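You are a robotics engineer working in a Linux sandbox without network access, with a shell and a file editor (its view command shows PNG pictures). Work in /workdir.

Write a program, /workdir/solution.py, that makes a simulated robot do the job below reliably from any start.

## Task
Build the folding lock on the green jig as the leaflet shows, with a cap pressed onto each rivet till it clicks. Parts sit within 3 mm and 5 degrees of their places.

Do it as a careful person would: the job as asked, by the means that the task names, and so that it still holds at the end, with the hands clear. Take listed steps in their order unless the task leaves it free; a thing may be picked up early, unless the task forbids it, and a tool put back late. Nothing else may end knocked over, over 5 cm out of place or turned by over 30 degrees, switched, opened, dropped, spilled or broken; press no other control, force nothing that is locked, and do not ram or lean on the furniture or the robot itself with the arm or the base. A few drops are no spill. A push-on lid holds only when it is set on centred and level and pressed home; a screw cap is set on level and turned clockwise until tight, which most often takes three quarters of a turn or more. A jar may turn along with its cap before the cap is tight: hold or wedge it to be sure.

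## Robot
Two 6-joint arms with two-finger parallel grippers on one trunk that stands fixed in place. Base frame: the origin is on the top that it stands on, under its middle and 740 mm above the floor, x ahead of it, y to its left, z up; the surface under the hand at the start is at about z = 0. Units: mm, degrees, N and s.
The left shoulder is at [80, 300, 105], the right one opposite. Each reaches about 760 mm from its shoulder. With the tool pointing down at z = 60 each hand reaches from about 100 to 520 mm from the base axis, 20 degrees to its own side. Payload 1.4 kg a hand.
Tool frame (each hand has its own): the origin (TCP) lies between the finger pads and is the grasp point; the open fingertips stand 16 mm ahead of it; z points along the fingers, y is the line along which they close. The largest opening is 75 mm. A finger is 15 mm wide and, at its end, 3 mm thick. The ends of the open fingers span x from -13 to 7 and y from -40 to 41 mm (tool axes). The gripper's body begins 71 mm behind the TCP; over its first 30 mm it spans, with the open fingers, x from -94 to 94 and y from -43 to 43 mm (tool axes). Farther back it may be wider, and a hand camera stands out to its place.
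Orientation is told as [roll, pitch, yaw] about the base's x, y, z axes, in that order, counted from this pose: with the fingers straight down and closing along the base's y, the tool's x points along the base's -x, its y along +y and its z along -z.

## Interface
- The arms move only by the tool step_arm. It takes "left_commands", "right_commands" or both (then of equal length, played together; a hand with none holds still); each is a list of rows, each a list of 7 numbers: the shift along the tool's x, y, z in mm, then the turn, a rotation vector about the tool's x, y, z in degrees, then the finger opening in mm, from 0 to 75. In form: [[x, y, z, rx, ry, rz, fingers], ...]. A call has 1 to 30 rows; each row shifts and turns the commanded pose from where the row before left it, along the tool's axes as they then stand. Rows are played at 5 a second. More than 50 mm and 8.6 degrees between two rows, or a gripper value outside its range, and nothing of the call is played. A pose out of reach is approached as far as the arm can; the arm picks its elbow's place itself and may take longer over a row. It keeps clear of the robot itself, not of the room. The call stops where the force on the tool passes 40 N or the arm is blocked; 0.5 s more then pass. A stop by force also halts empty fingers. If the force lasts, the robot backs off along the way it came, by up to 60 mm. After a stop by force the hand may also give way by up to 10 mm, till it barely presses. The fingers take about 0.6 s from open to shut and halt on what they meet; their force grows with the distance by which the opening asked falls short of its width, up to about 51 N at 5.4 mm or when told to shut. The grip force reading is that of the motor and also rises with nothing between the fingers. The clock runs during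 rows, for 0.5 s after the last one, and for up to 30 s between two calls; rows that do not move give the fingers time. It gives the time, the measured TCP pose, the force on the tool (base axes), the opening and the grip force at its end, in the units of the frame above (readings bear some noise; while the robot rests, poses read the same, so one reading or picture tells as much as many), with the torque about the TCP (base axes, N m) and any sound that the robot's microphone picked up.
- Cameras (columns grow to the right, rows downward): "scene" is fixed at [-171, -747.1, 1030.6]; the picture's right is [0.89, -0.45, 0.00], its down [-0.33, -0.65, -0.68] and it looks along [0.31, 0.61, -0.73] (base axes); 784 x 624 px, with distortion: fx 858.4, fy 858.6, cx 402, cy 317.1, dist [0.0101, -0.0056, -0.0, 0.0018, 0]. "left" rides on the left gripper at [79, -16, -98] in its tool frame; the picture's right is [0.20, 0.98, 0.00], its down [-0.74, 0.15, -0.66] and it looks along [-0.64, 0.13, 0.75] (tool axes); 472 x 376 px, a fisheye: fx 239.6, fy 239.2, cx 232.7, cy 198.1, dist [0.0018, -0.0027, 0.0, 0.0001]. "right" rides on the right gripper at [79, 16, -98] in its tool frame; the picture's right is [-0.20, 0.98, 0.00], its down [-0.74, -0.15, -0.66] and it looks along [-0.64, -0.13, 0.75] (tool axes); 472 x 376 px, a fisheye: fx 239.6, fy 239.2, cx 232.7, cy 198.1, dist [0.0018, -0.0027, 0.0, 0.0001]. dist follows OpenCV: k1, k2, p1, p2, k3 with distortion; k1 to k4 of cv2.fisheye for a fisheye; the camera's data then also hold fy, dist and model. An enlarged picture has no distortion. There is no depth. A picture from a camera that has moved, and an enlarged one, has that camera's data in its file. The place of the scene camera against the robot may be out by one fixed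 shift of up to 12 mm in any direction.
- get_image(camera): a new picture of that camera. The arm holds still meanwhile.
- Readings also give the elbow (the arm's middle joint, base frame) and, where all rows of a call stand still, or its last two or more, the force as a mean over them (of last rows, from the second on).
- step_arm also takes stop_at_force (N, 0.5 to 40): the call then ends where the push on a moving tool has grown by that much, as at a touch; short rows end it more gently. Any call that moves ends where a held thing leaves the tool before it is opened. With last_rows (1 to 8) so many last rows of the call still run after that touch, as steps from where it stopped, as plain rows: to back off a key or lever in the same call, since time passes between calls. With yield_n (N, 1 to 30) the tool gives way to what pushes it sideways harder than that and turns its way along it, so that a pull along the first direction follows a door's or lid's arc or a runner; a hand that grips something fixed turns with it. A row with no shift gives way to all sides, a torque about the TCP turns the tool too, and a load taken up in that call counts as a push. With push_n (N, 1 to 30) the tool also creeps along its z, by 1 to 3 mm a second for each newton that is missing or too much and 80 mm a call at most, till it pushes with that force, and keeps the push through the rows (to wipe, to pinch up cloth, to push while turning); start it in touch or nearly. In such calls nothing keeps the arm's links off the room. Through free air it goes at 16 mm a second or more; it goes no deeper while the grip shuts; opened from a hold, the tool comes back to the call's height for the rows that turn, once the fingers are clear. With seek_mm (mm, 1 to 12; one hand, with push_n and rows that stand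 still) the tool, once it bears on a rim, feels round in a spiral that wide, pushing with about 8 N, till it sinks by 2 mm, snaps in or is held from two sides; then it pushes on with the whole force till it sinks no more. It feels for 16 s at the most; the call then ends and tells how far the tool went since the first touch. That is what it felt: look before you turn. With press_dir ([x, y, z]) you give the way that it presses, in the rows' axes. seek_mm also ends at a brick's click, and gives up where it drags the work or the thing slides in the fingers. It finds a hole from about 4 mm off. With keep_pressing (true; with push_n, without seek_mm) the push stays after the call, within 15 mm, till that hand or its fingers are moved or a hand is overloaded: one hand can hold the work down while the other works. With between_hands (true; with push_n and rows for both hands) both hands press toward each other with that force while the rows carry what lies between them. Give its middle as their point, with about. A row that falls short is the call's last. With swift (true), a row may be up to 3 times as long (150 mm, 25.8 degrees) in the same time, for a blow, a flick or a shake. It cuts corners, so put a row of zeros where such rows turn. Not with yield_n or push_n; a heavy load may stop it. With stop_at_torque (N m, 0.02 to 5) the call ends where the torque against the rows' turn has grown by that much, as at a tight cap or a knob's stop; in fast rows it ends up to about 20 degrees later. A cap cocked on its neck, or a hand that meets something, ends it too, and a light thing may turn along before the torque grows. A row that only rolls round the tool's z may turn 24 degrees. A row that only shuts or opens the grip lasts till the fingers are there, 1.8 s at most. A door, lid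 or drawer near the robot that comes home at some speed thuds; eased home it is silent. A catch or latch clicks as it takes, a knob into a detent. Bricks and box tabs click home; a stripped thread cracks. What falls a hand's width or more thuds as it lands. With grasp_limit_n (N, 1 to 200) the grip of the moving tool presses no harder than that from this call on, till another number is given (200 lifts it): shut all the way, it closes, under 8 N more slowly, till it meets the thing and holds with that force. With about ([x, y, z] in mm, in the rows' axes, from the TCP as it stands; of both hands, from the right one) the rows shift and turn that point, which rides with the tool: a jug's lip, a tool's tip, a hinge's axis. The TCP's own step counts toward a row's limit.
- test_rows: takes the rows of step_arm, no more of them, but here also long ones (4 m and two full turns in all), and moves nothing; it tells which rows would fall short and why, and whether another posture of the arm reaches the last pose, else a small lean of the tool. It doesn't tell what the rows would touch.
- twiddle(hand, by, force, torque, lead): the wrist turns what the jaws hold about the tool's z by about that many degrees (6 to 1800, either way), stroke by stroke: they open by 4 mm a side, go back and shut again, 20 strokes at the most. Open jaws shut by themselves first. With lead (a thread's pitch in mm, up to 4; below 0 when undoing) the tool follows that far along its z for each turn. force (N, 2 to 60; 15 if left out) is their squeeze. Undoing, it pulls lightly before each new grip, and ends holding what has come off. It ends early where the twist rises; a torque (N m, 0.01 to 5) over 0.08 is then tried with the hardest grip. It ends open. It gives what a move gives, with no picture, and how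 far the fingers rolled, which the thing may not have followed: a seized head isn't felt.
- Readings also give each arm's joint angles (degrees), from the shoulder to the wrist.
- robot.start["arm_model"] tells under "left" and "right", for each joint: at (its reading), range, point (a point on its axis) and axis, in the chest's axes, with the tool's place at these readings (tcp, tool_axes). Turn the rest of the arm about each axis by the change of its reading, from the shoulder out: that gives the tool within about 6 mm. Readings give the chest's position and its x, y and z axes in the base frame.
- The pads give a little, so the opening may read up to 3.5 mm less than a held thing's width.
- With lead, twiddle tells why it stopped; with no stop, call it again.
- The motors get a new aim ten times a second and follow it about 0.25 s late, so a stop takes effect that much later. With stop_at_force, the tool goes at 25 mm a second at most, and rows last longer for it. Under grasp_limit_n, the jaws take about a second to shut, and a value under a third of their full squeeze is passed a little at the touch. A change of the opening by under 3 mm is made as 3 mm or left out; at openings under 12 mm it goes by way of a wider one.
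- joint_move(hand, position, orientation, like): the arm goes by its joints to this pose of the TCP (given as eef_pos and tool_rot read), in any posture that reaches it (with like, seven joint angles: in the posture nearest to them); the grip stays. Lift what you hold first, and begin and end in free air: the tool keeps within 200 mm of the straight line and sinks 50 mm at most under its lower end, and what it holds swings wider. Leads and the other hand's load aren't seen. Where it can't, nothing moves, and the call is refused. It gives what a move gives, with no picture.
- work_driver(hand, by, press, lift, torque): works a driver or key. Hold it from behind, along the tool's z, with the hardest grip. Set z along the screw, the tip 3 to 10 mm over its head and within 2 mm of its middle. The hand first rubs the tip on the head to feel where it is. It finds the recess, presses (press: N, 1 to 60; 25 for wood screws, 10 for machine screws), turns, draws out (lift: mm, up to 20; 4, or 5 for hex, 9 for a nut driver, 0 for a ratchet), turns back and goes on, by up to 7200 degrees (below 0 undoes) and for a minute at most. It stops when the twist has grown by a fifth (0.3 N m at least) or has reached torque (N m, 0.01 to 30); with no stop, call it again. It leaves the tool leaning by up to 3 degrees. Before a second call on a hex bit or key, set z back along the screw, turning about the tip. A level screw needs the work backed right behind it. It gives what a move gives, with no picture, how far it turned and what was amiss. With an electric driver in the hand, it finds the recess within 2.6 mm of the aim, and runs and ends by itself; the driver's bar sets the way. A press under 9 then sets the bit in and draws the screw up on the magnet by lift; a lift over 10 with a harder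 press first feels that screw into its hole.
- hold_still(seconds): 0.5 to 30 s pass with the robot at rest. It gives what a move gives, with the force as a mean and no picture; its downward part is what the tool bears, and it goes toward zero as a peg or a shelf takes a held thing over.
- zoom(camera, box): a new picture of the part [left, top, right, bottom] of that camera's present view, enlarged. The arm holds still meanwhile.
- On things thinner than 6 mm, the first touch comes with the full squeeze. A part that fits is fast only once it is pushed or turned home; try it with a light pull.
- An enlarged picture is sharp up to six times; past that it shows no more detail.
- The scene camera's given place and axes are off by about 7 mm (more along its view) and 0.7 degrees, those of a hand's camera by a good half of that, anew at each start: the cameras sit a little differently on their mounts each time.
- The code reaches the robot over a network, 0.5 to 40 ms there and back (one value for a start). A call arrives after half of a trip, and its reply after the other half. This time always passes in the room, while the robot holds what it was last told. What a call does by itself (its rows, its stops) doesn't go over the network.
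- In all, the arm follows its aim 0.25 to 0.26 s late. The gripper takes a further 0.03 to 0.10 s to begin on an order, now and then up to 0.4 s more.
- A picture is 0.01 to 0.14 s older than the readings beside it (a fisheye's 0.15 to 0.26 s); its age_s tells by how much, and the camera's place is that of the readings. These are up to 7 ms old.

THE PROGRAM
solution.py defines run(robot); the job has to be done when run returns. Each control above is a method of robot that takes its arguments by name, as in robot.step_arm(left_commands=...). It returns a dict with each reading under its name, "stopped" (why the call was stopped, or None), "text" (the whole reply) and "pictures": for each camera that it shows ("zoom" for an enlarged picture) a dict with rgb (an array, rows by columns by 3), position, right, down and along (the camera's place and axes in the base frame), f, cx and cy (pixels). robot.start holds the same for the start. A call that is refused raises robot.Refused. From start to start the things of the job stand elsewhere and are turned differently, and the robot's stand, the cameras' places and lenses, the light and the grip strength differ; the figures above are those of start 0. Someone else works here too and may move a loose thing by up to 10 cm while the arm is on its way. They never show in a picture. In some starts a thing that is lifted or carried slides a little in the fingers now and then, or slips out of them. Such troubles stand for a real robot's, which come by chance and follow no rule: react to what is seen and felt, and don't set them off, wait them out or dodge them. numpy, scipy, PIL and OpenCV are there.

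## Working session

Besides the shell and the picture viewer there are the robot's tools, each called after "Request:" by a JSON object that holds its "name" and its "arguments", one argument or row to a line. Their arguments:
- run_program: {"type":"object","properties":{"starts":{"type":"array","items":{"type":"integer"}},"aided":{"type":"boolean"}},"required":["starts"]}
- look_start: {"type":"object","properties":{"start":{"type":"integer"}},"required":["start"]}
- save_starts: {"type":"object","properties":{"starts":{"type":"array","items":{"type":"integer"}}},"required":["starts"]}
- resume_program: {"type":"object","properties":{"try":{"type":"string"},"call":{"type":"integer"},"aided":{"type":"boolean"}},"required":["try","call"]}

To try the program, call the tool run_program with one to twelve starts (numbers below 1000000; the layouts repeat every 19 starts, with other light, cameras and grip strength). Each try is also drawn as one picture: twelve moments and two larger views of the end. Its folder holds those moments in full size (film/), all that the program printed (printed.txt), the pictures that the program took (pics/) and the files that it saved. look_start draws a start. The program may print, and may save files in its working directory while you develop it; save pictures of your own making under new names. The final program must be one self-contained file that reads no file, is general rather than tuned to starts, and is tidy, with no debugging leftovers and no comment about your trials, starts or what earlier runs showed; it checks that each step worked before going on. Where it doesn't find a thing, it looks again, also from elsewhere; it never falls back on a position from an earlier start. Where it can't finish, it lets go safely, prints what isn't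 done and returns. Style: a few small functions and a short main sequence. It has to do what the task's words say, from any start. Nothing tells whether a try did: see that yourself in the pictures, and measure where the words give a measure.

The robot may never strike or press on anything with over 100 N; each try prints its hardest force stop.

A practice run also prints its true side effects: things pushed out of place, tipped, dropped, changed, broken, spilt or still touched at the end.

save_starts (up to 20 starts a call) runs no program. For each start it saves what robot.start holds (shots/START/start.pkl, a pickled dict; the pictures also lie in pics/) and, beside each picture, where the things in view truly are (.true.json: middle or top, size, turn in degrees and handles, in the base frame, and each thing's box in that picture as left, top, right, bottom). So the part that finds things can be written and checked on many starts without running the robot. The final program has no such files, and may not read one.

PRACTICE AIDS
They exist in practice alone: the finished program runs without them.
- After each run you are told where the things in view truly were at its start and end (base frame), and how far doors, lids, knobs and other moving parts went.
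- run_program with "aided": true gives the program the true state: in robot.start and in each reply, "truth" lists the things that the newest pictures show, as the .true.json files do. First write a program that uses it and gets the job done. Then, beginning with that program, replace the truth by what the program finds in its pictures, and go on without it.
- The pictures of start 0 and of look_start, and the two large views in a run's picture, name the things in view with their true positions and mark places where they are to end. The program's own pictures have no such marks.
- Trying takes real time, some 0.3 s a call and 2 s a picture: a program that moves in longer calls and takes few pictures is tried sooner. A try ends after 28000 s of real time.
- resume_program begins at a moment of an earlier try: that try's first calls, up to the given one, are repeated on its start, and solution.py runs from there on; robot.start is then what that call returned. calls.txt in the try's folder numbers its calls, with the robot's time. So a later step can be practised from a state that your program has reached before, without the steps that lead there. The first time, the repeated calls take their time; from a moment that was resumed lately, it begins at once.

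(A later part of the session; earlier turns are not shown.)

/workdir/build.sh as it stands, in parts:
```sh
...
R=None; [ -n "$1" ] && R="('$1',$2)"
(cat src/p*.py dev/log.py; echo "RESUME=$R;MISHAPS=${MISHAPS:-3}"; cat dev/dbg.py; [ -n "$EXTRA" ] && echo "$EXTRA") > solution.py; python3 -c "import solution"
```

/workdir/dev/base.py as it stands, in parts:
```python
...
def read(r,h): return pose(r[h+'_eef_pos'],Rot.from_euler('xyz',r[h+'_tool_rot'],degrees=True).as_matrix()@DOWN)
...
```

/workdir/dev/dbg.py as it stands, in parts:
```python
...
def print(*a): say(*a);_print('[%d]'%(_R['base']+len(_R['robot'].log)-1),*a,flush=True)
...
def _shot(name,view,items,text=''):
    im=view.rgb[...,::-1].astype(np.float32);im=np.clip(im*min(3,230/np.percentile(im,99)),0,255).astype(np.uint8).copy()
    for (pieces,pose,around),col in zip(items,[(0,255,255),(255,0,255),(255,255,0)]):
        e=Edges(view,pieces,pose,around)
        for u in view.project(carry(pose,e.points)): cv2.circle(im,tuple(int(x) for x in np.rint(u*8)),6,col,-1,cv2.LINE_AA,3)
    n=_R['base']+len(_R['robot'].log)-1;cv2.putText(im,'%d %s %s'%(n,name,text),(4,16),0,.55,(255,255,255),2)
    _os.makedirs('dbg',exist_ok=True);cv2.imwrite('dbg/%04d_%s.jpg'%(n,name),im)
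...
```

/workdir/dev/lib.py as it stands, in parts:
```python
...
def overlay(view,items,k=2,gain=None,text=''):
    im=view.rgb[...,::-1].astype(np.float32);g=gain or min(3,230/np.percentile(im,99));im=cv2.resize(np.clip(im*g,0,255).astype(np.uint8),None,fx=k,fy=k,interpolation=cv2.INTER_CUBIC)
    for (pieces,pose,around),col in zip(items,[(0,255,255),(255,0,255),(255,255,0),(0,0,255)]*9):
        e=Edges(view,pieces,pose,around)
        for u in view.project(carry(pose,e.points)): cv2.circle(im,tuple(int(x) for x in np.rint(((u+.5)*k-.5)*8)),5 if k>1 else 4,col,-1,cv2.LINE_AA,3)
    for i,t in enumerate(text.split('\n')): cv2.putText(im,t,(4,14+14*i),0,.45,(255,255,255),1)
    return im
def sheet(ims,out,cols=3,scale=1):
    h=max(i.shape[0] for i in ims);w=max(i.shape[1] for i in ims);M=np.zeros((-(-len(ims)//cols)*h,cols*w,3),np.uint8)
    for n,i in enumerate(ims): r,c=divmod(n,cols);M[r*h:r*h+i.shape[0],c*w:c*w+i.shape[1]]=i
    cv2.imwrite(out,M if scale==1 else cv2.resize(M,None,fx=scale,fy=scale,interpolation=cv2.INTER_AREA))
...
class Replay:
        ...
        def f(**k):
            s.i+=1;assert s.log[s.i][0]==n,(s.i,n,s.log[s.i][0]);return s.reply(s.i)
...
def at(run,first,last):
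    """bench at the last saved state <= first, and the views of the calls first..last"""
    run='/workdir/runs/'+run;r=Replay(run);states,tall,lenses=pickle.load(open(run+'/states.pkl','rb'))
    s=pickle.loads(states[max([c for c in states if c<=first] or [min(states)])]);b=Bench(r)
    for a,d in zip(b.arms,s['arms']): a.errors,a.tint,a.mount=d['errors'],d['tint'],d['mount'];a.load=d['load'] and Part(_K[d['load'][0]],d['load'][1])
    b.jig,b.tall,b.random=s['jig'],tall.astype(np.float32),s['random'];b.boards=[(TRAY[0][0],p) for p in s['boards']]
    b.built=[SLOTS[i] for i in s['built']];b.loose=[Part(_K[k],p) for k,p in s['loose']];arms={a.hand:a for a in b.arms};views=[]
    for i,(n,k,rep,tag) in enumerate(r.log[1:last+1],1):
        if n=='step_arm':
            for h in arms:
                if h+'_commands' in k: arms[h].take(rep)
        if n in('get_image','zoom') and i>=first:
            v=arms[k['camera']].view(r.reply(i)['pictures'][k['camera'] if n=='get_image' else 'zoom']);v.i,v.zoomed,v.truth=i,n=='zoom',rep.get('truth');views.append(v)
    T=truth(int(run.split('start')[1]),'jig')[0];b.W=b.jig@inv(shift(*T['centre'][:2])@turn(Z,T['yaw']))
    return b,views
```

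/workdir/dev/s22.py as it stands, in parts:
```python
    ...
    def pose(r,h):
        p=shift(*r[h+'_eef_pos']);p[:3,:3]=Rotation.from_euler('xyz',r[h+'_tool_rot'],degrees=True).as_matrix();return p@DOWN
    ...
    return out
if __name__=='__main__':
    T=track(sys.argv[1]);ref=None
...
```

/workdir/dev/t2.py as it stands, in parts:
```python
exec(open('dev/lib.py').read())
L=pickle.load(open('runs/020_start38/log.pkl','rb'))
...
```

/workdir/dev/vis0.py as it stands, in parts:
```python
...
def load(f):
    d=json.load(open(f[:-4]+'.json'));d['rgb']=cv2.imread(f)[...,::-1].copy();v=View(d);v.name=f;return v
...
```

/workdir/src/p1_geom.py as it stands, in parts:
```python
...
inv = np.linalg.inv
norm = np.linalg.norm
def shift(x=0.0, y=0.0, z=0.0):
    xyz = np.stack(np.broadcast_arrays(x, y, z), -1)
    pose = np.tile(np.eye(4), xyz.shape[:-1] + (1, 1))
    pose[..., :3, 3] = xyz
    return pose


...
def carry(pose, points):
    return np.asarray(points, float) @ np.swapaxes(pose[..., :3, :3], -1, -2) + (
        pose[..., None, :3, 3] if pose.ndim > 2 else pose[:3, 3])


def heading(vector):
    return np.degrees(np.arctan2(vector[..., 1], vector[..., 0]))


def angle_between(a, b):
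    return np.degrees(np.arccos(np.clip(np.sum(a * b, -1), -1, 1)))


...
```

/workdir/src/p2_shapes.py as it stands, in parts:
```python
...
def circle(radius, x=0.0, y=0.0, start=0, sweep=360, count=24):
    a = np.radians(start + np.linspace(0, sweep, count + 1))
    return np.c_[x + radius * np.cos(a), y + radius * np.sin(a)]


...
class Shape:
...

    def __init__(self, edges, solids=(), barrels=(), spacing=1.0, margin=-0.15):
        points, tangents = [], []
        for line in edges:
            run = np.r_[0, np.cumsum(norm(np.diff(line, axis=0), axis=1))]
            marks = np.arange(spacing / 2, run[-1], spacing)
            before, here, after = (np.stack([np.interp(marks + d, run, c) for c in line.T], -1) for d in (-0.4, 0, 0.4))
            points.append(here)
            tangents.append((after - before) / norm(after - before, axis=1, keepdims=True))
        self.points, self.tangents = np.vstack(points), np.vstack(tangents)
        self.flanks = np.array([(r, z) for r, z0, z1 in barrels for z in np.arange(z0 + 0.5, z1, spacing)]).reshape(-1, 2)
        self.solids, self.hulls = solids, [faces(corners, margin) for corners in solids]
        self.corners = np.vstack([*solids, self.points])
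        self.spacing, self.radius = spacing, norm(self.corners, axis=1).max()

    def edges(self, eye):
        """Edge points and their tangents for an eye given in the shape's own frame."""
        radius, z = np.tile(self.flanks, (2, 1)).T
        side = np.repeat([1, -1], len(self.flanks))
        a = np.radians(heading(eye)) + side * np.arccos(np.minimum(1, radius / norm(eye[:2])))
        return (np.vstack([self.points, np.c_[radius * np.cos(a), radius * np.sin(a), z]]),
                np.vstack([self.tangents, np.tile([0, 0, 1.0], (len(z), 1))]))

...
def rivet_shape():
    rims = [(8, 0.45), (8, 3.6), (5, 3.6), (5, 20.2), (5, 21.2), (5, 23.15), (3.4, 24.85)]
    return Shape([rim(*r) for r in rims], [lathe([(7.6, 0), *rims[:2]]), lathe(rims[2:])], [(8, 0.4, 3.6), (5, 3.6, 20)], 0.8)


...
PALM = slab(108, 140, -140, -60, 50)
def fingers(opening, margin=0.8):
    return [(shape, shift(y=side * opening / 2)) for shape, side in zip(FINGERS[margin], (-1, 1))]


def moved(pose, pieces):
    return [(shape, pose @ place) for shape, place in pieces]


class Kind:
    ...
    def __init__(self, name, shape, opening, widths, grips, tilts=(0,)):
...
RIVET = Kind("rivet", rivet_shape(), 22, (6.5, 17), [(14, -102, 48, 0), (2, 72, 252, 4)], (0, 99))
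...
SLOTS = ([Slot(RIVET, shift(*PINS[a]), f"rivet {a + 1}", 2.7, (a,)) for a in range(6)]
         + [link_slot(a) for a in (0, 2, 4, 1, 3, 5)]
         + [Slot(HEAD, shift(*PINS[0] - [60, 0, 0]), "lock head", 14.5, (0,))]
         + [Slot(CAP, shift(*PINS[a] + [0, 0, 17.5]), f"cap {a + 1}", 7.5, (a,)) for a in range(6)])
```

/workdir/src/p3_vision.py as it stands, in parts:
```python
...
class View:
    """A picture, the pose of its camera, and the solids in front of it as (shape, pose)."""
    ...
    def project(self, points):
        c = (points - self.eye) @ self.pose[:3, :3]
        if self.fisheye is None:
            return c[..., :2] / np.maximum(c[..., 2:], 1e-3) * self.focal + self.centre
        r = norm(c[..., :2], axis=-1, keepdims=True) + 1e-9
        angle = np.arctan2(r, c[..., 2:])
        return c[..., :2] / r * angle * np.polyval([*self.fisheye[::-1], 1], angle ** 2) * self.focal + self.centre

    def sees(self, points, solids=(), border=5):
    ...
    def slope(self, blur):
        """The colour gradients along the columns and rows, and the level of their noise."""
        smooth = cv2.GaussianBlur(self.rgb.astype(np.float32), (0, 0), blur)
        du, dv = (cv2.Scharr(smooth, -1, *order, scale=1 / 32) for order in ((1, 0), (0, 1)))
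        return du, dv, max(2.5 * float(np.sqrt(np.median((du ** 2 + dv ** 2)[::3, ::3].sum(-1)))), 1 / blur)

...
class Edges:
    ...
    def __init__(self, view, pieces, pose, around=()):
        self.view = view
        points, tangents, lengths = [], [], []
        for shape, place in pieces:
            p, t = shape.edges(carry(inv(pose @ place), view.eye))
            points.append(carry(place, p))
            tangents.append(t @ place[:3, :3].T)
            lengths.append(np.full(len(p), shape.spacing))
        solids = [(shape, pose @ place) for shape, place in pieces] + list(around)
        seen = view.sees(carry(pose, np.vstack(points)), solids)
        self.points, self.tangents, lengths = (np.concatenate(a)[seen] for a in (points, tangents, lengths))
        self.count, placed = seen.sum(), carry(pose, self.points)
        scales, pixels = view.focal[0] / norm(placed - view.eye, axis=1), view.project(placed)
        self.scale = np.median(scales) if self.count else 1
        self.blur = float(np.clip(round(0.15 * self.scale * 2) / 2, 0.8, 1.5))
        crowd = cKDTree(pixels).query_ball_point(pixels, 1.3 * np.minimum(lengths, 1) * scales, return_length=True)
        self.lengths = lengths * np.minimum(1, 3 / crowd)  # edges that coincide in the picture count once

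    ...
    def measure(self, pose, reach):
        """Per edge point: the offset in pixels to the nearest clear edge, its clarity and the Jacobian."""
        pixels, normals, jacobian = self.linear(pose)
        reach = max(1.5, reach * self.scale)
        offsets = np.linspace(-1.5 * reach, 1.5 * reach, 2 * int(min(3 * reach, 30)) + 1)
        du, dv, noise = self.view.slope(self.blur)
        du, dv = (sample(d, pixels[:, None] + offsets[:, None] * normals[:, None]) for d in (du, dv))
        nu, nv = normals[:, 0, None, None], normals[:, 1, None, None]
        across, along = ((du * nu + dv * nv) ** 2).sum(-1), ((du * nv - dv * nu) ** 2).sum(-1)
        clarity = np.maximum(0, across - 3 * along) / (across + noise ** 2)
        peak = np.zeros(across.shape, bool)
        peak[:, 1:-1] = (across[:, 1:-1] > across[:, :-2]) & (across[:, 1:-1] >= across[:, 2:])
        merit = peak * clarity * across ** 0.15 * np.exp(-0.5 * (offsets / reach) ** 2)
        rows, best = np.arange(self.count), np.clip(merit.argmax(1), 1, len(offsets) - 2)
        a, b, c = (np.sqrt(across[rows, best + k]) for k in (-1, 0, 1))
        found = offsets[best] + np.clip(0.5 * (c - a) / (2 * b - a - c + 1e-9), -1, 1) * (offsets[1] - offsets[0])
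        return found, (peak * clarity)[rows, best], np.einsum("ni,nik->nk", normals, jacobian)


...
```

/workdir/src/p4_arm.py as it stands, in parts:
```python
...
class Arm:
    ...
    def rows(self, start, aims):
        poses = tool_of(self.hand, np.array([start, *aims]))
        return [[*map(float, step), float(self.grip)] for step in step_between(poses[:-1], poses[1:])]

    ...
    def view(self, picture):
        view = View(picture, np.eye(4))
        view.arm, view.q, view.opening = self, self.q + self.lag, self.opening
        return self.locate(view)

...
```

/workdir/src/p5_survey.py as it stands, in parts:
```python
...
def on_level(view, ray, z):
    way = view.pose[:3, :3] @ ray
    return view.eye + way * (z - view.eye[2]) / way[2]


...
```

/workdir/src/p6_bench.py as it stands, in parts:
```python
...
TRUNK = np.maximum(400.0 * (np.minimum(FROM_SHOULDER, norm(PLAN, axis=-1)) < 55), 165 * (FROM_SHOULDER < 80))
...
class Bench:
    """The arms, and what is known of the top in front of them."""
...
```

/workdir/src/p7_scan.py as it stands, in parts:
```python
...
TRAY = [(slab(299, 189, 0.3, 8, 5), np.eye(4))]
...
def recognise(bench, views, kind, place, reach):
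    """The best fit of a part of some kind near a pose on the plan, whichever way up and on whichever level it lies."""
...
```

View /workdir/tmp/o.png

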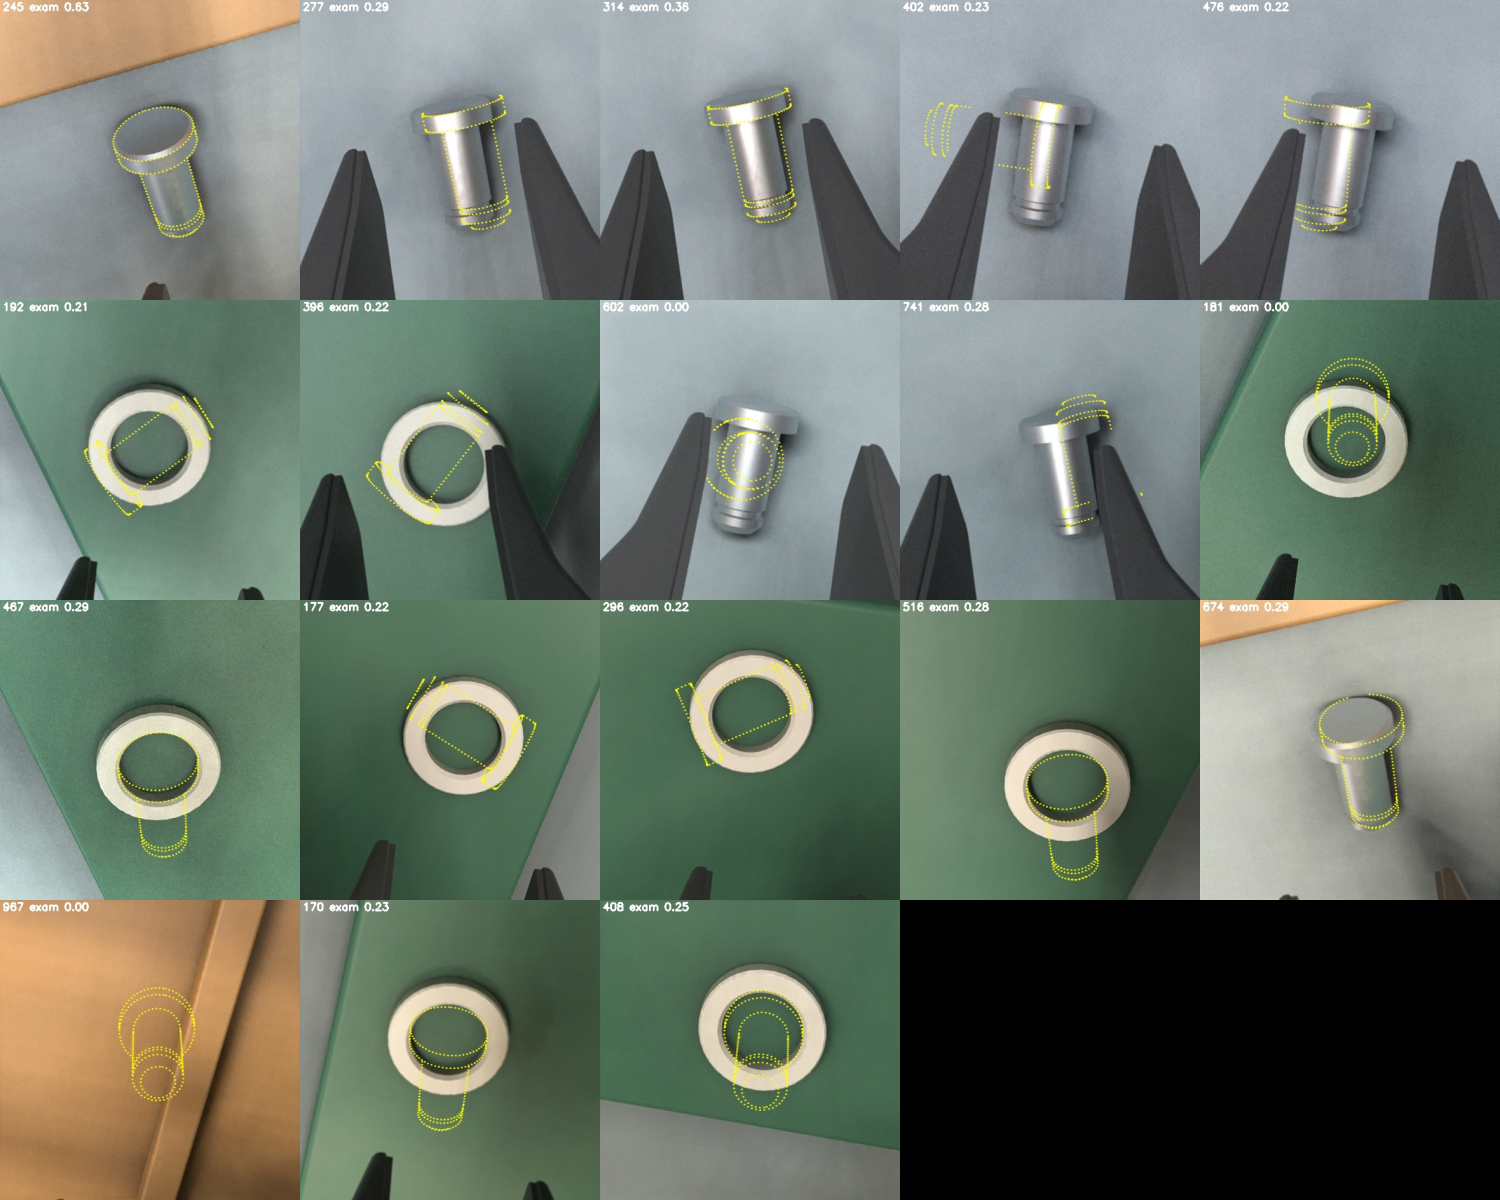

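```bash
cd /workdir; cat > dev/t3.py <<'E'
# collects the zooms of examine and scan, with the truth
exec(open('dev/lib.py').read())
import re
out=[]
for st in range(58,66):
    run=f'021_start{st}';txt=open(f'runs/{run}/dbg.txt').read()
    ex={int(m) for m in re.findall(r'\[(\d+)\]   examine',txt)}
    other={int(m) for m in re.findall(r'\[(\d+)\]   (?:hold|jig|seat)',txt)}
    states=pickle.load(open(f'runs/{run}/states.pkl','rb'))[0]
    b,V=at(run,0,9999);st_keys=sorted(states)
    for v in V:
        if not v.zoomed or v.i in other: continue
        s=pickle.loads(states[max(c for c in st_keys if c<=v.i)]);s2=pickle.loads(states[min([c for c in st_keys if c>=v.i] or [st_keys[-1]])])
        ray=np.r_[(np.array(v.rgb.shape[1::-1])/2-v.centre)/v.focal,1];spot=on_level(v,ray,12)
        T=[(t['name'],carry(b.W,t['centre']),t['yaw'],t['tilt']) for t in v.truth if 'steel' in t['name'] or 'cap' in t['name'] or 'black' in t['name'] or 'head' in t['name']]
        T=[t for t in T if norm(t[1][:2]-spot[:2])<24]
        if any('black' in t[0] or 'head' in t[0] for t in T) and v.i in ex: continue
        pic=dict(rgb=cv2.imencode('.png',v.rgb)[1],f=v.focal[0],fy=v.focal[1],cx=v.centre[0],cy=v.centre[1])
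        out.append(dict(st=st,i=v.i,exam=v.i in ex,pic=pic,pose=v.pose,tool=v.tool,opening=v.opening,spot=spot,T=T,jig=b.jig,boards=s2['boards'] or s['boards'],built=s['built']))
    print(st,len(out));del V
pickle.dump(out,open('tmp/zooms.pkl','wb'))
E
export OMP_NUM_THREADS=1 OPENBLAS_NUM_THREADS=1; python3 dev/t3.py
cat > dev/t4.py <<'E'
exec(open('dev/lib.py').read())
from multiprocessing import Pool
Zs=pickle.load(open('tmp/zooms.pkl','rb'))
rng=np.random.default_rng(0)
def cls(z):
    r=[t for t in z['T'] if 'steel' in t[0]]
    if r: return 'stand' if r[0][3]<20 else 'lie'
    return 'cap' if any('cap' in t[0] for t in z['T']) else 'none'
N=dict(stand=25,lie=130,cap=20,none=110)
sel=[]
for c,n in N.items():
    some=[z for z in Zs if cls(z)==c];sel+=[some[i] for i in rng.permutation(len(some))[:n]]
def mk(z):
    v=View(dict(z['pic'],rgb=cv2.imdecode(z['pic']['rgb'],1)),z['pose'],moved(z['tool'],[*fingers(z['opening']),(PALM,shift(-40))]))
    b=Bench.__new__(Bench);b.jig=z['jig'];b.boards=[(TRAY[0][0],p) for p in z['boards']];b.built=[SLOTS[i] for i in z['built']];b.loose=[];b.tall=TRUNK
    return v,b
def one(n):
    z=sel[n];v,b=mk(z);f=recognise(b,[v],RIVET,shift(*z['spot'][:2]),12 if z['exam'] else 15)
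    r=[t for t in z['T'] if 'steel' in t[0]];m=carry(f.pose,RIVET.middle)
    t=min(r,key=lambda t:norm(t[1]-m)) if r else None
    return dict(n=n,c=cls(z),match=f.match,length=f.length,pose=f.pose,err=norm((t[1]-m)[:2]) if r else -1,tilt=angle_between(f.pose[:3,2],np.array([0,0,1])),ttilt=t[3] if r else 0,dyaw=(heading(f.pose[:3,2])-t[2])%360 if r else 0)
if __name__=='__main__':
    with Pool(2) as p: R=p.map(one,range(len(sel)),4)
    pickle.dump(R,open('tmp/t4.pkl','wb'))
    for c in N:
        r=[x for x in R if x['c']==c];m=np.array([x['match'] for x in r])
        print(c,len(r),'match pct',np.percentile(m,[0,5,15,50,85,95,100]),'' if c in('cap','none') else ('err',np.percentile([x['err'] for x in r],[50,85,95,100]),'wrong',sum(x['err']>5 or abs(x['tilt']-x['ttilt'])>25 for x in r)))
    bad=sorted([x for x in R if x['c'] in('lie','stand')],key=lambda x:x['match']-(x['err']>5 or abs(x['tilt']-x['ttilt'])>25))[:15]+sorted([x for x in R if x['c'] in('none','cap')],key=lambda x:-x['match'])[:10]
    ims=[]
    for x in bad:
        v,b=mk(sel[x['n']]);im=overlay(v,[(RIVET.pieces,x['pose'],())],1);im=cv2.resize(im,(300,300),interpolation=cv2.INTER_AREA)
        cv2.putText(im,'%d %s %.2f e%.1f'%(x['n'],x['c'],x['match'],x['err']),(4,16),0,.55,(255,255,255),2);ims.append(im)
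    sheet(ims,'tmp/o.png',5)
E
time python3 dev/t4.py
```

```text
Traceback (most recent call last):
  File "/workdir/dev/t3.py", line 10, in <module>
    b,V=at(run,0,9999);st_keys=sorted(states)
        ~~^^^^^^^^^^^^
  File "<string>", line 93, in at
KeyError: 'scene'
Traceback (most recent call last):
  File "/workdir/dev/t4.py", line 3, in <module>
    Zs=pickle.load(open('tmp/zooms.pkl','rb'))
                   ~~~~^^^^^^^^^^^^^^^^^^^^^^
FileNotFoundError: [Errno 2] No such file or directory: 'tmp/zooms.pkl'

real	0m0.551s
user	0m0.456s
sys	0m0.076s
```

```bash
cd /workdir; sed -i "s/if n in('get_image','zoom') and i>=first:/if n in('get_image','zoom') and i>=first and k['camera']!='scene':/" dev/lib.py; export OMP_NUM_THREADS=1 OPENBLAS_NUM_THREADS=1; python3 dev/t3.py; time python3 dev/t4.py
```

```text
58 46
59 88
60 241
61 300
62 444
63 686
64 716
65 853
stand 25 match pct [0.67 0.69 0.7  0.77 0.83 0.84 0.85] ('err', array([0.95, 1.58, 1.85, 2.17]), 'wrong', np.int64(0))
lie 89 match pct [0.21 0.27 0.29 0.45 0.61 0.65 0.69] ('err', array([ 1.64,  3.66,  5.89, 10.39]), 'wrong', np.int64(8))
cap 20 match pct [0.   0.   0.   0.   0.   0.02 0.33] 
none 110 match pct [0.   0.   0.   0.   0.23 0.29 0.41] 
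real	0m45.110s
user	1m24.384s
sys	0m2.517s
```

View /workdir/tmp/o.png

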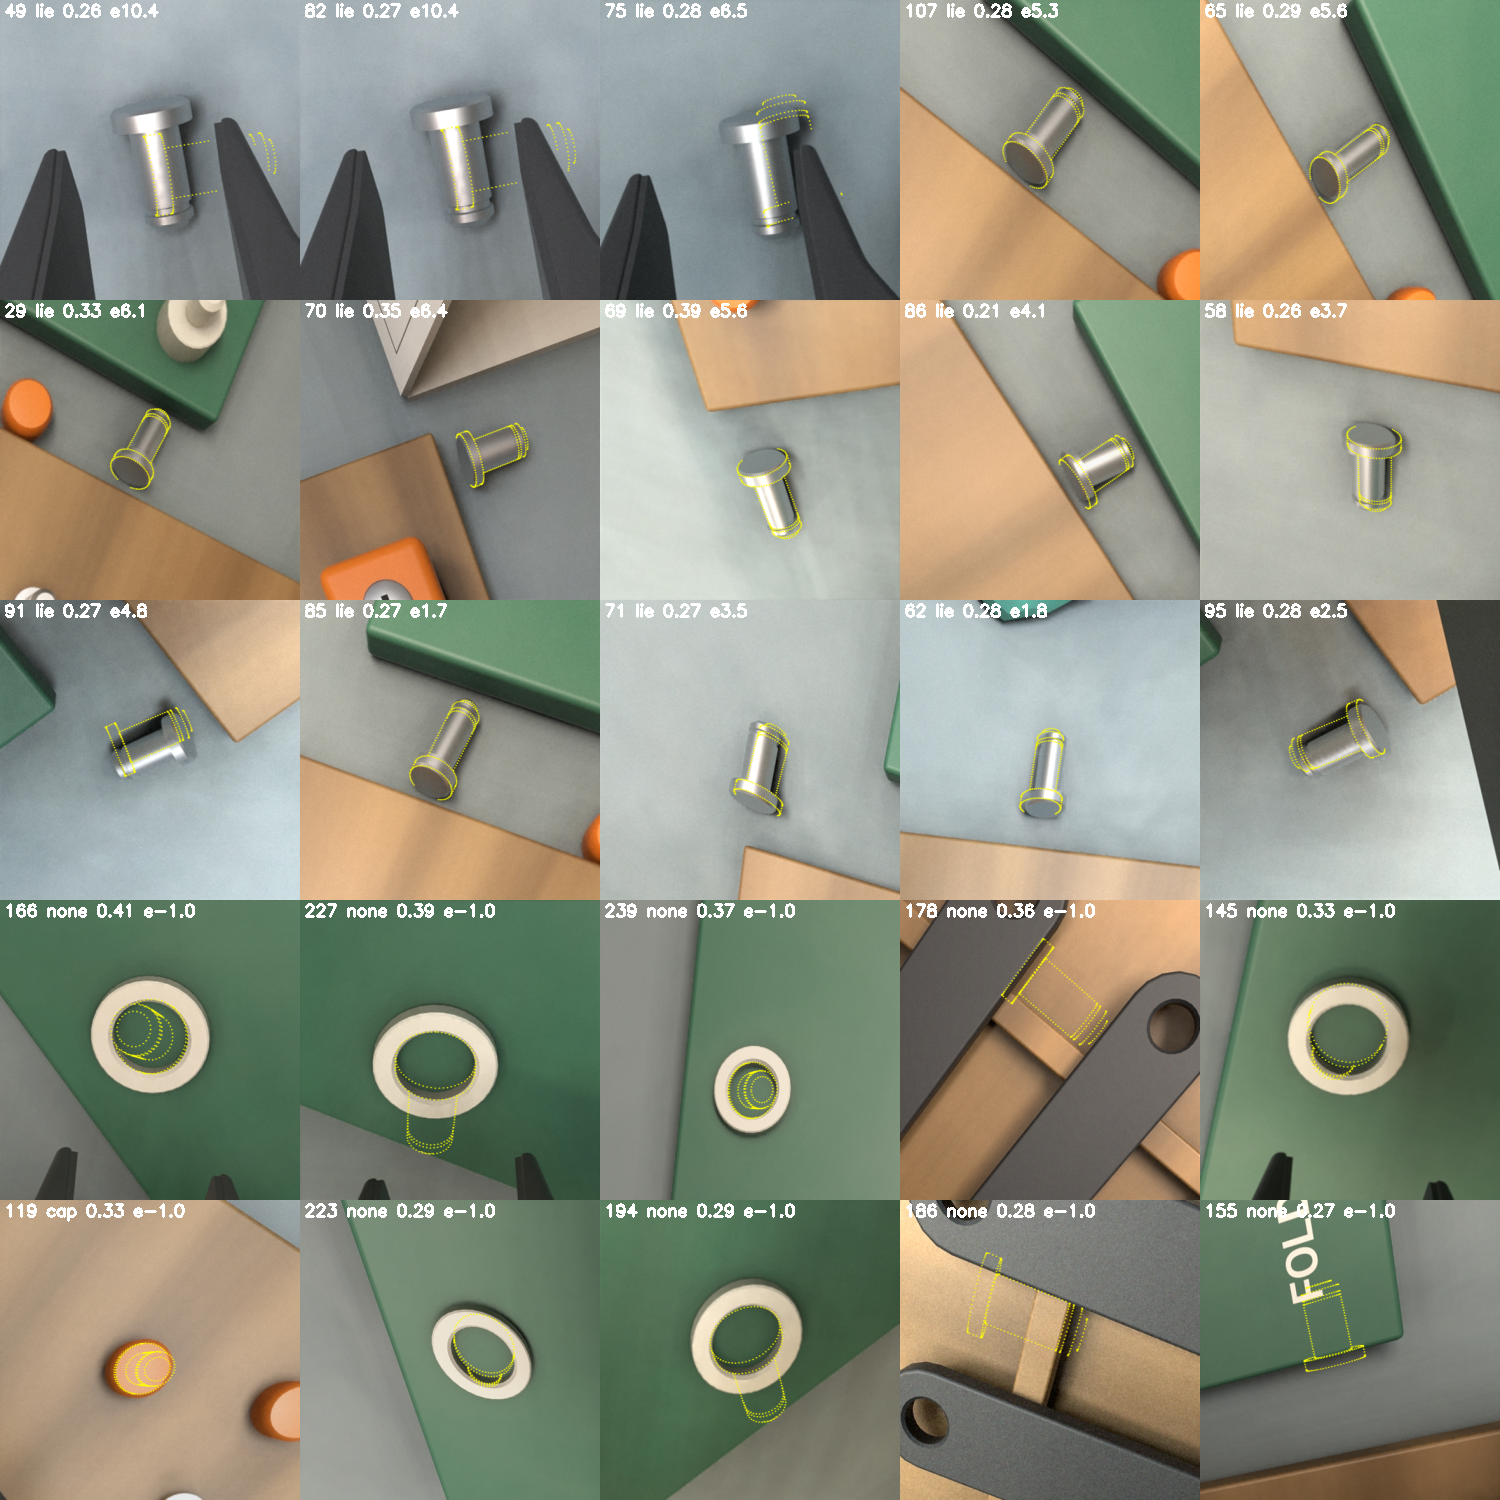

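```bash
cd /workdir; python3 - <<'E'
def sub(f,a,b):
    s=open(f).read();assert s.count(a)==1,(f,a,s.count(a));open(f,'w').write(s.replace(a,b))
k='src/p2_shapes.py'
sub(k,'''def __init__(self, edges, solids=(), barrels=(), spacing=1.0, margin=-0.15):
        points, tangents = [], []''','''def __init__(self, edges, solids=(), barrels=(), spacing=1.0, margin=-0.15, shiny=False):
        points, tangents = [], []''')
sub(k,'''        self.solids, self.hulls =''','''        self.sides = np.array([1, -1, 0.6, 0.35, 0.12, -0.12, -0.35, -0.6][:8 if shiny else 2])
        self.solids, self.hulls =''')
sub(k,'''        """Edge points and their tangents for an eye given in the shape's own frame."""
        radius, z = np.tile(self.flanks, (2, 1)).T
        side = np.repeat([1, -1], len(self.flanks))
''','''        """For an eye in the shape's frame: edge points, their tangents, and which are sharp and no mere streaks of shine."""
        radius, z = np.tile(self.flanks, (len(self.sides), 1)).T
        side = np.repeat(self.sides, len(self.flanks))
''')
sub(k,'''                np.vstack([self.tangents, np.tile([0, 0, 1.0], (len(z), 1))]))''','''                np.vstack([self.tangents, np.tile([0, 0, 1.0], (len(z), 1))]),
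                np.r_[np.ones(len(self.points), bool), abs(side) == 1])''')
sub(k,'(5, 3.6, 20)], 0.8)','(5, 3.6, 20)], 0.8, shiny=True)')
v='src/p3_vision.py'
sub(v,'''        points, tangents, lengths = [], [], []
        for shape, place in pieces:
            p, t = shape.edges(carry(inv(pose @ place), view.eye))
            points.append(carry(place, p))
            tangents.append(t @ place[:3, :3].T)
            lengths.append(np.full(len(p), shape.spacing))
        solids = [(shape, pose @ place) for shape, place in pieces] + list(around)
        seen = view.sees(carry(pose, np.vstack(points)), solids)
        self.points, self.tangents, lengths = (np.concatenate(a)[seen] for a in (points, tangents, lengths))
''','''        rows = []
        for shape, place in pieces:
            points, tangents, sharp = shape.edges(carry(inv(pose @ place), view.eye))
            rows.append((carry(place, points), tangents @ place[:3, :3].T, sharp, np.full(len(points), shape.spacing)))
        columns = [np.concatenate(column) for column in zip(*rows)]
        seen = view.sees(carry(pose, columns[0]), moved(pose, pieces) + list(around))
        self.points, self.tangents, self.sharp, lengths = (column[seen] for column in columns)
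''')
sub(v,'''        return found, (peak * clarity)[rows, best], np.einsum("ni,nik->nk", normals, jacobian)''','''        clarity = np.where(self.sharp, (peak * clarity)[rows, best], clarity.mean(1))
        return found * self.sharp, clarity, np.einsum("ni,nik->nk", normals * self.sharp[:, None], jacobian)''')
E
export OMP_NUM_THREADS=1 OPENBLAS_NUM_THREADS=1; python3 dev/t4.py
```

```text
stand 25 match pct [0.46 0.51 0.54 0.6  0.65 0.7  0.71] ('err', array([0.96, 1.59, 1.84, 2.17]), 'wrong', np.int64(0))
lie 89 match pct [0.27 0.34 0.37 0.45 0.57 0.62 0.71] ('err', array([1.55, 3.89, 6.53, 8.22]), 'wrong', np.int64(9))
cap 20 match pct [0.   0.   0.   0.   0.   0.01 0.27] 
none 110 match pct [0.   0.   0.   0.   0.21 0.28 0.31] 
```

```bash
cd /workdir; export OMP_NUM_THREADS=1 OPENBLAS_NUM_THREADS=1; cp src/p3_vision.py tmp/p3.bak
python3 - <<'E'
import pickle,numpy as np
Z=pickle.load(open('tmp/zooms.pkl','rb'))
print(np.percentile([z['pic']['f']/np.linalg.norm(z['pose'][:3,3]-z['spot']) for z in Z if z['exam']],[0,50,100]),np.percentile([z['pic']['f']/np.linalg.norm(z['pose'][:3,3]-z['spot']) for z in Z if not z['exam']],[0,50,100]))
E
sed -i 's/round(0.15 \* self.scale \* 2) \/ 2, 0.8, 1.5)/round(0.25 * self.scale * 2) \/ 2, 0.8, 3)/' src/p3_vision.py; python3 dev/t4.py; cp tmp/p3.bak src/p3_vision.py
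sed -i 's/, 1 \/ blur)/, 0.5 \/ blur)/; s/max(2.5 \* float/max(1.8 * float/' src/p3_vision.py; python3 dev/t4.py; cp tmp/p3.bak src/p3_vision.py
```

```text
[1.99826067 7.48252878 8.69908843] [1.0459801  4.19889369 6.62602198]
stand 25 match pct [0.45 0.49 0.51 0.57 0.64 0.69 0.7 ] ('err', array([0.96, 1.64, 1.82, 2.17]), 'wrong', np.int64(0))
lie 89 match pct [0.   0.35 0.38 0.46 0.55 0.62 0.65] ('err', array([ 1.58,  3.88,  6.65, 14.01]), 'wrong', np.int64(10))
cap 20 match pct [0.   0.   0.   0.   0.   0.25 0.28] 
none 110 match pct [0.   0.   0.   0.   0.23 0.29 0.37] 
stand 25 match pct [0.47 0.53 0.56 0.61 0.66 0.71 0.71] ('err', array([0.96, 1.59, 1.85, 2.17]), 'wrong', np.int64(0))
lie 89 match pct [0.31 0.37 0.41 0.48 0.6  0.65 0.73] ('err', array([1.54, 3.36, 5.83, 7.27]), 'wrong', np.int64(8))
cap 20 match pct [0.   0.   0.   0.   0.   0.01 0.29] 
none 110 match pct [0.   0.   0.   0.   0.24 0.31 0.35] 
```

```bash
cd /workdir; export OMP_NUM_THREADS=1 OPENBLAS_NUM_THREADS=1; sed -i "s/x\['match'\]-(x\['err'\]>5 or/x['match']-(x['err']>6.5 or/" dev/t4.py; python3 - <<'E'
s=open('dev/lib.py').read()
s=s.replace("for u in view.project(carry(pose,e.points)): cv2.circle(im,tuple(int(x) for x in np.rint(((u+.5)","for u in view.project(carry(pose,e.points[e.sharp])): cv2.circle(im,tuple(int(x) for x in np.rint(((u+.5)")
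open('dev/lib.py','w').write(s)
s=open('dev/dbg.py').read()
s=s.replace("view.project(carry(pose,e.points))","view.project(carry(pose,e.points[e.sharp]))")
open('dev/dbg.py','w').write(s)
E
python3 dev/t4.py >/dev/null; python3 - <<'E'
import pickle,numpy as np
R=pickle.load(open('/workdir/tmp/t4.pkl','rb'))
print(sorted(round(x['dyaw']) for x in R if x['c']=='lie'))
E
```

```text
[51, 52, 52, 53, 53, 79, 80, 86, 88, 88, 89, 89, 89, 89, 90, 90, 91, 91, 91, 91, 91, 92, 92, 92, 92, 92, 92, 92, 92, 93, 93, 93, 93, 93, 93, 93, 93, 94, 94, 94, 94, 95, 97, 103, 103, 103, 103, 104, 104, 108, 108, 122, 122, 124, 125, 125, 125, 125, 125, 125, 128, 128, 233, 233, 234, 234, 234, 234, 234, 234, 267, 268, 271, 271, 272, 272, 272, 274, 274, 280, 280, 280, 280, 280, 280, 280, 280, 341, 348]
```

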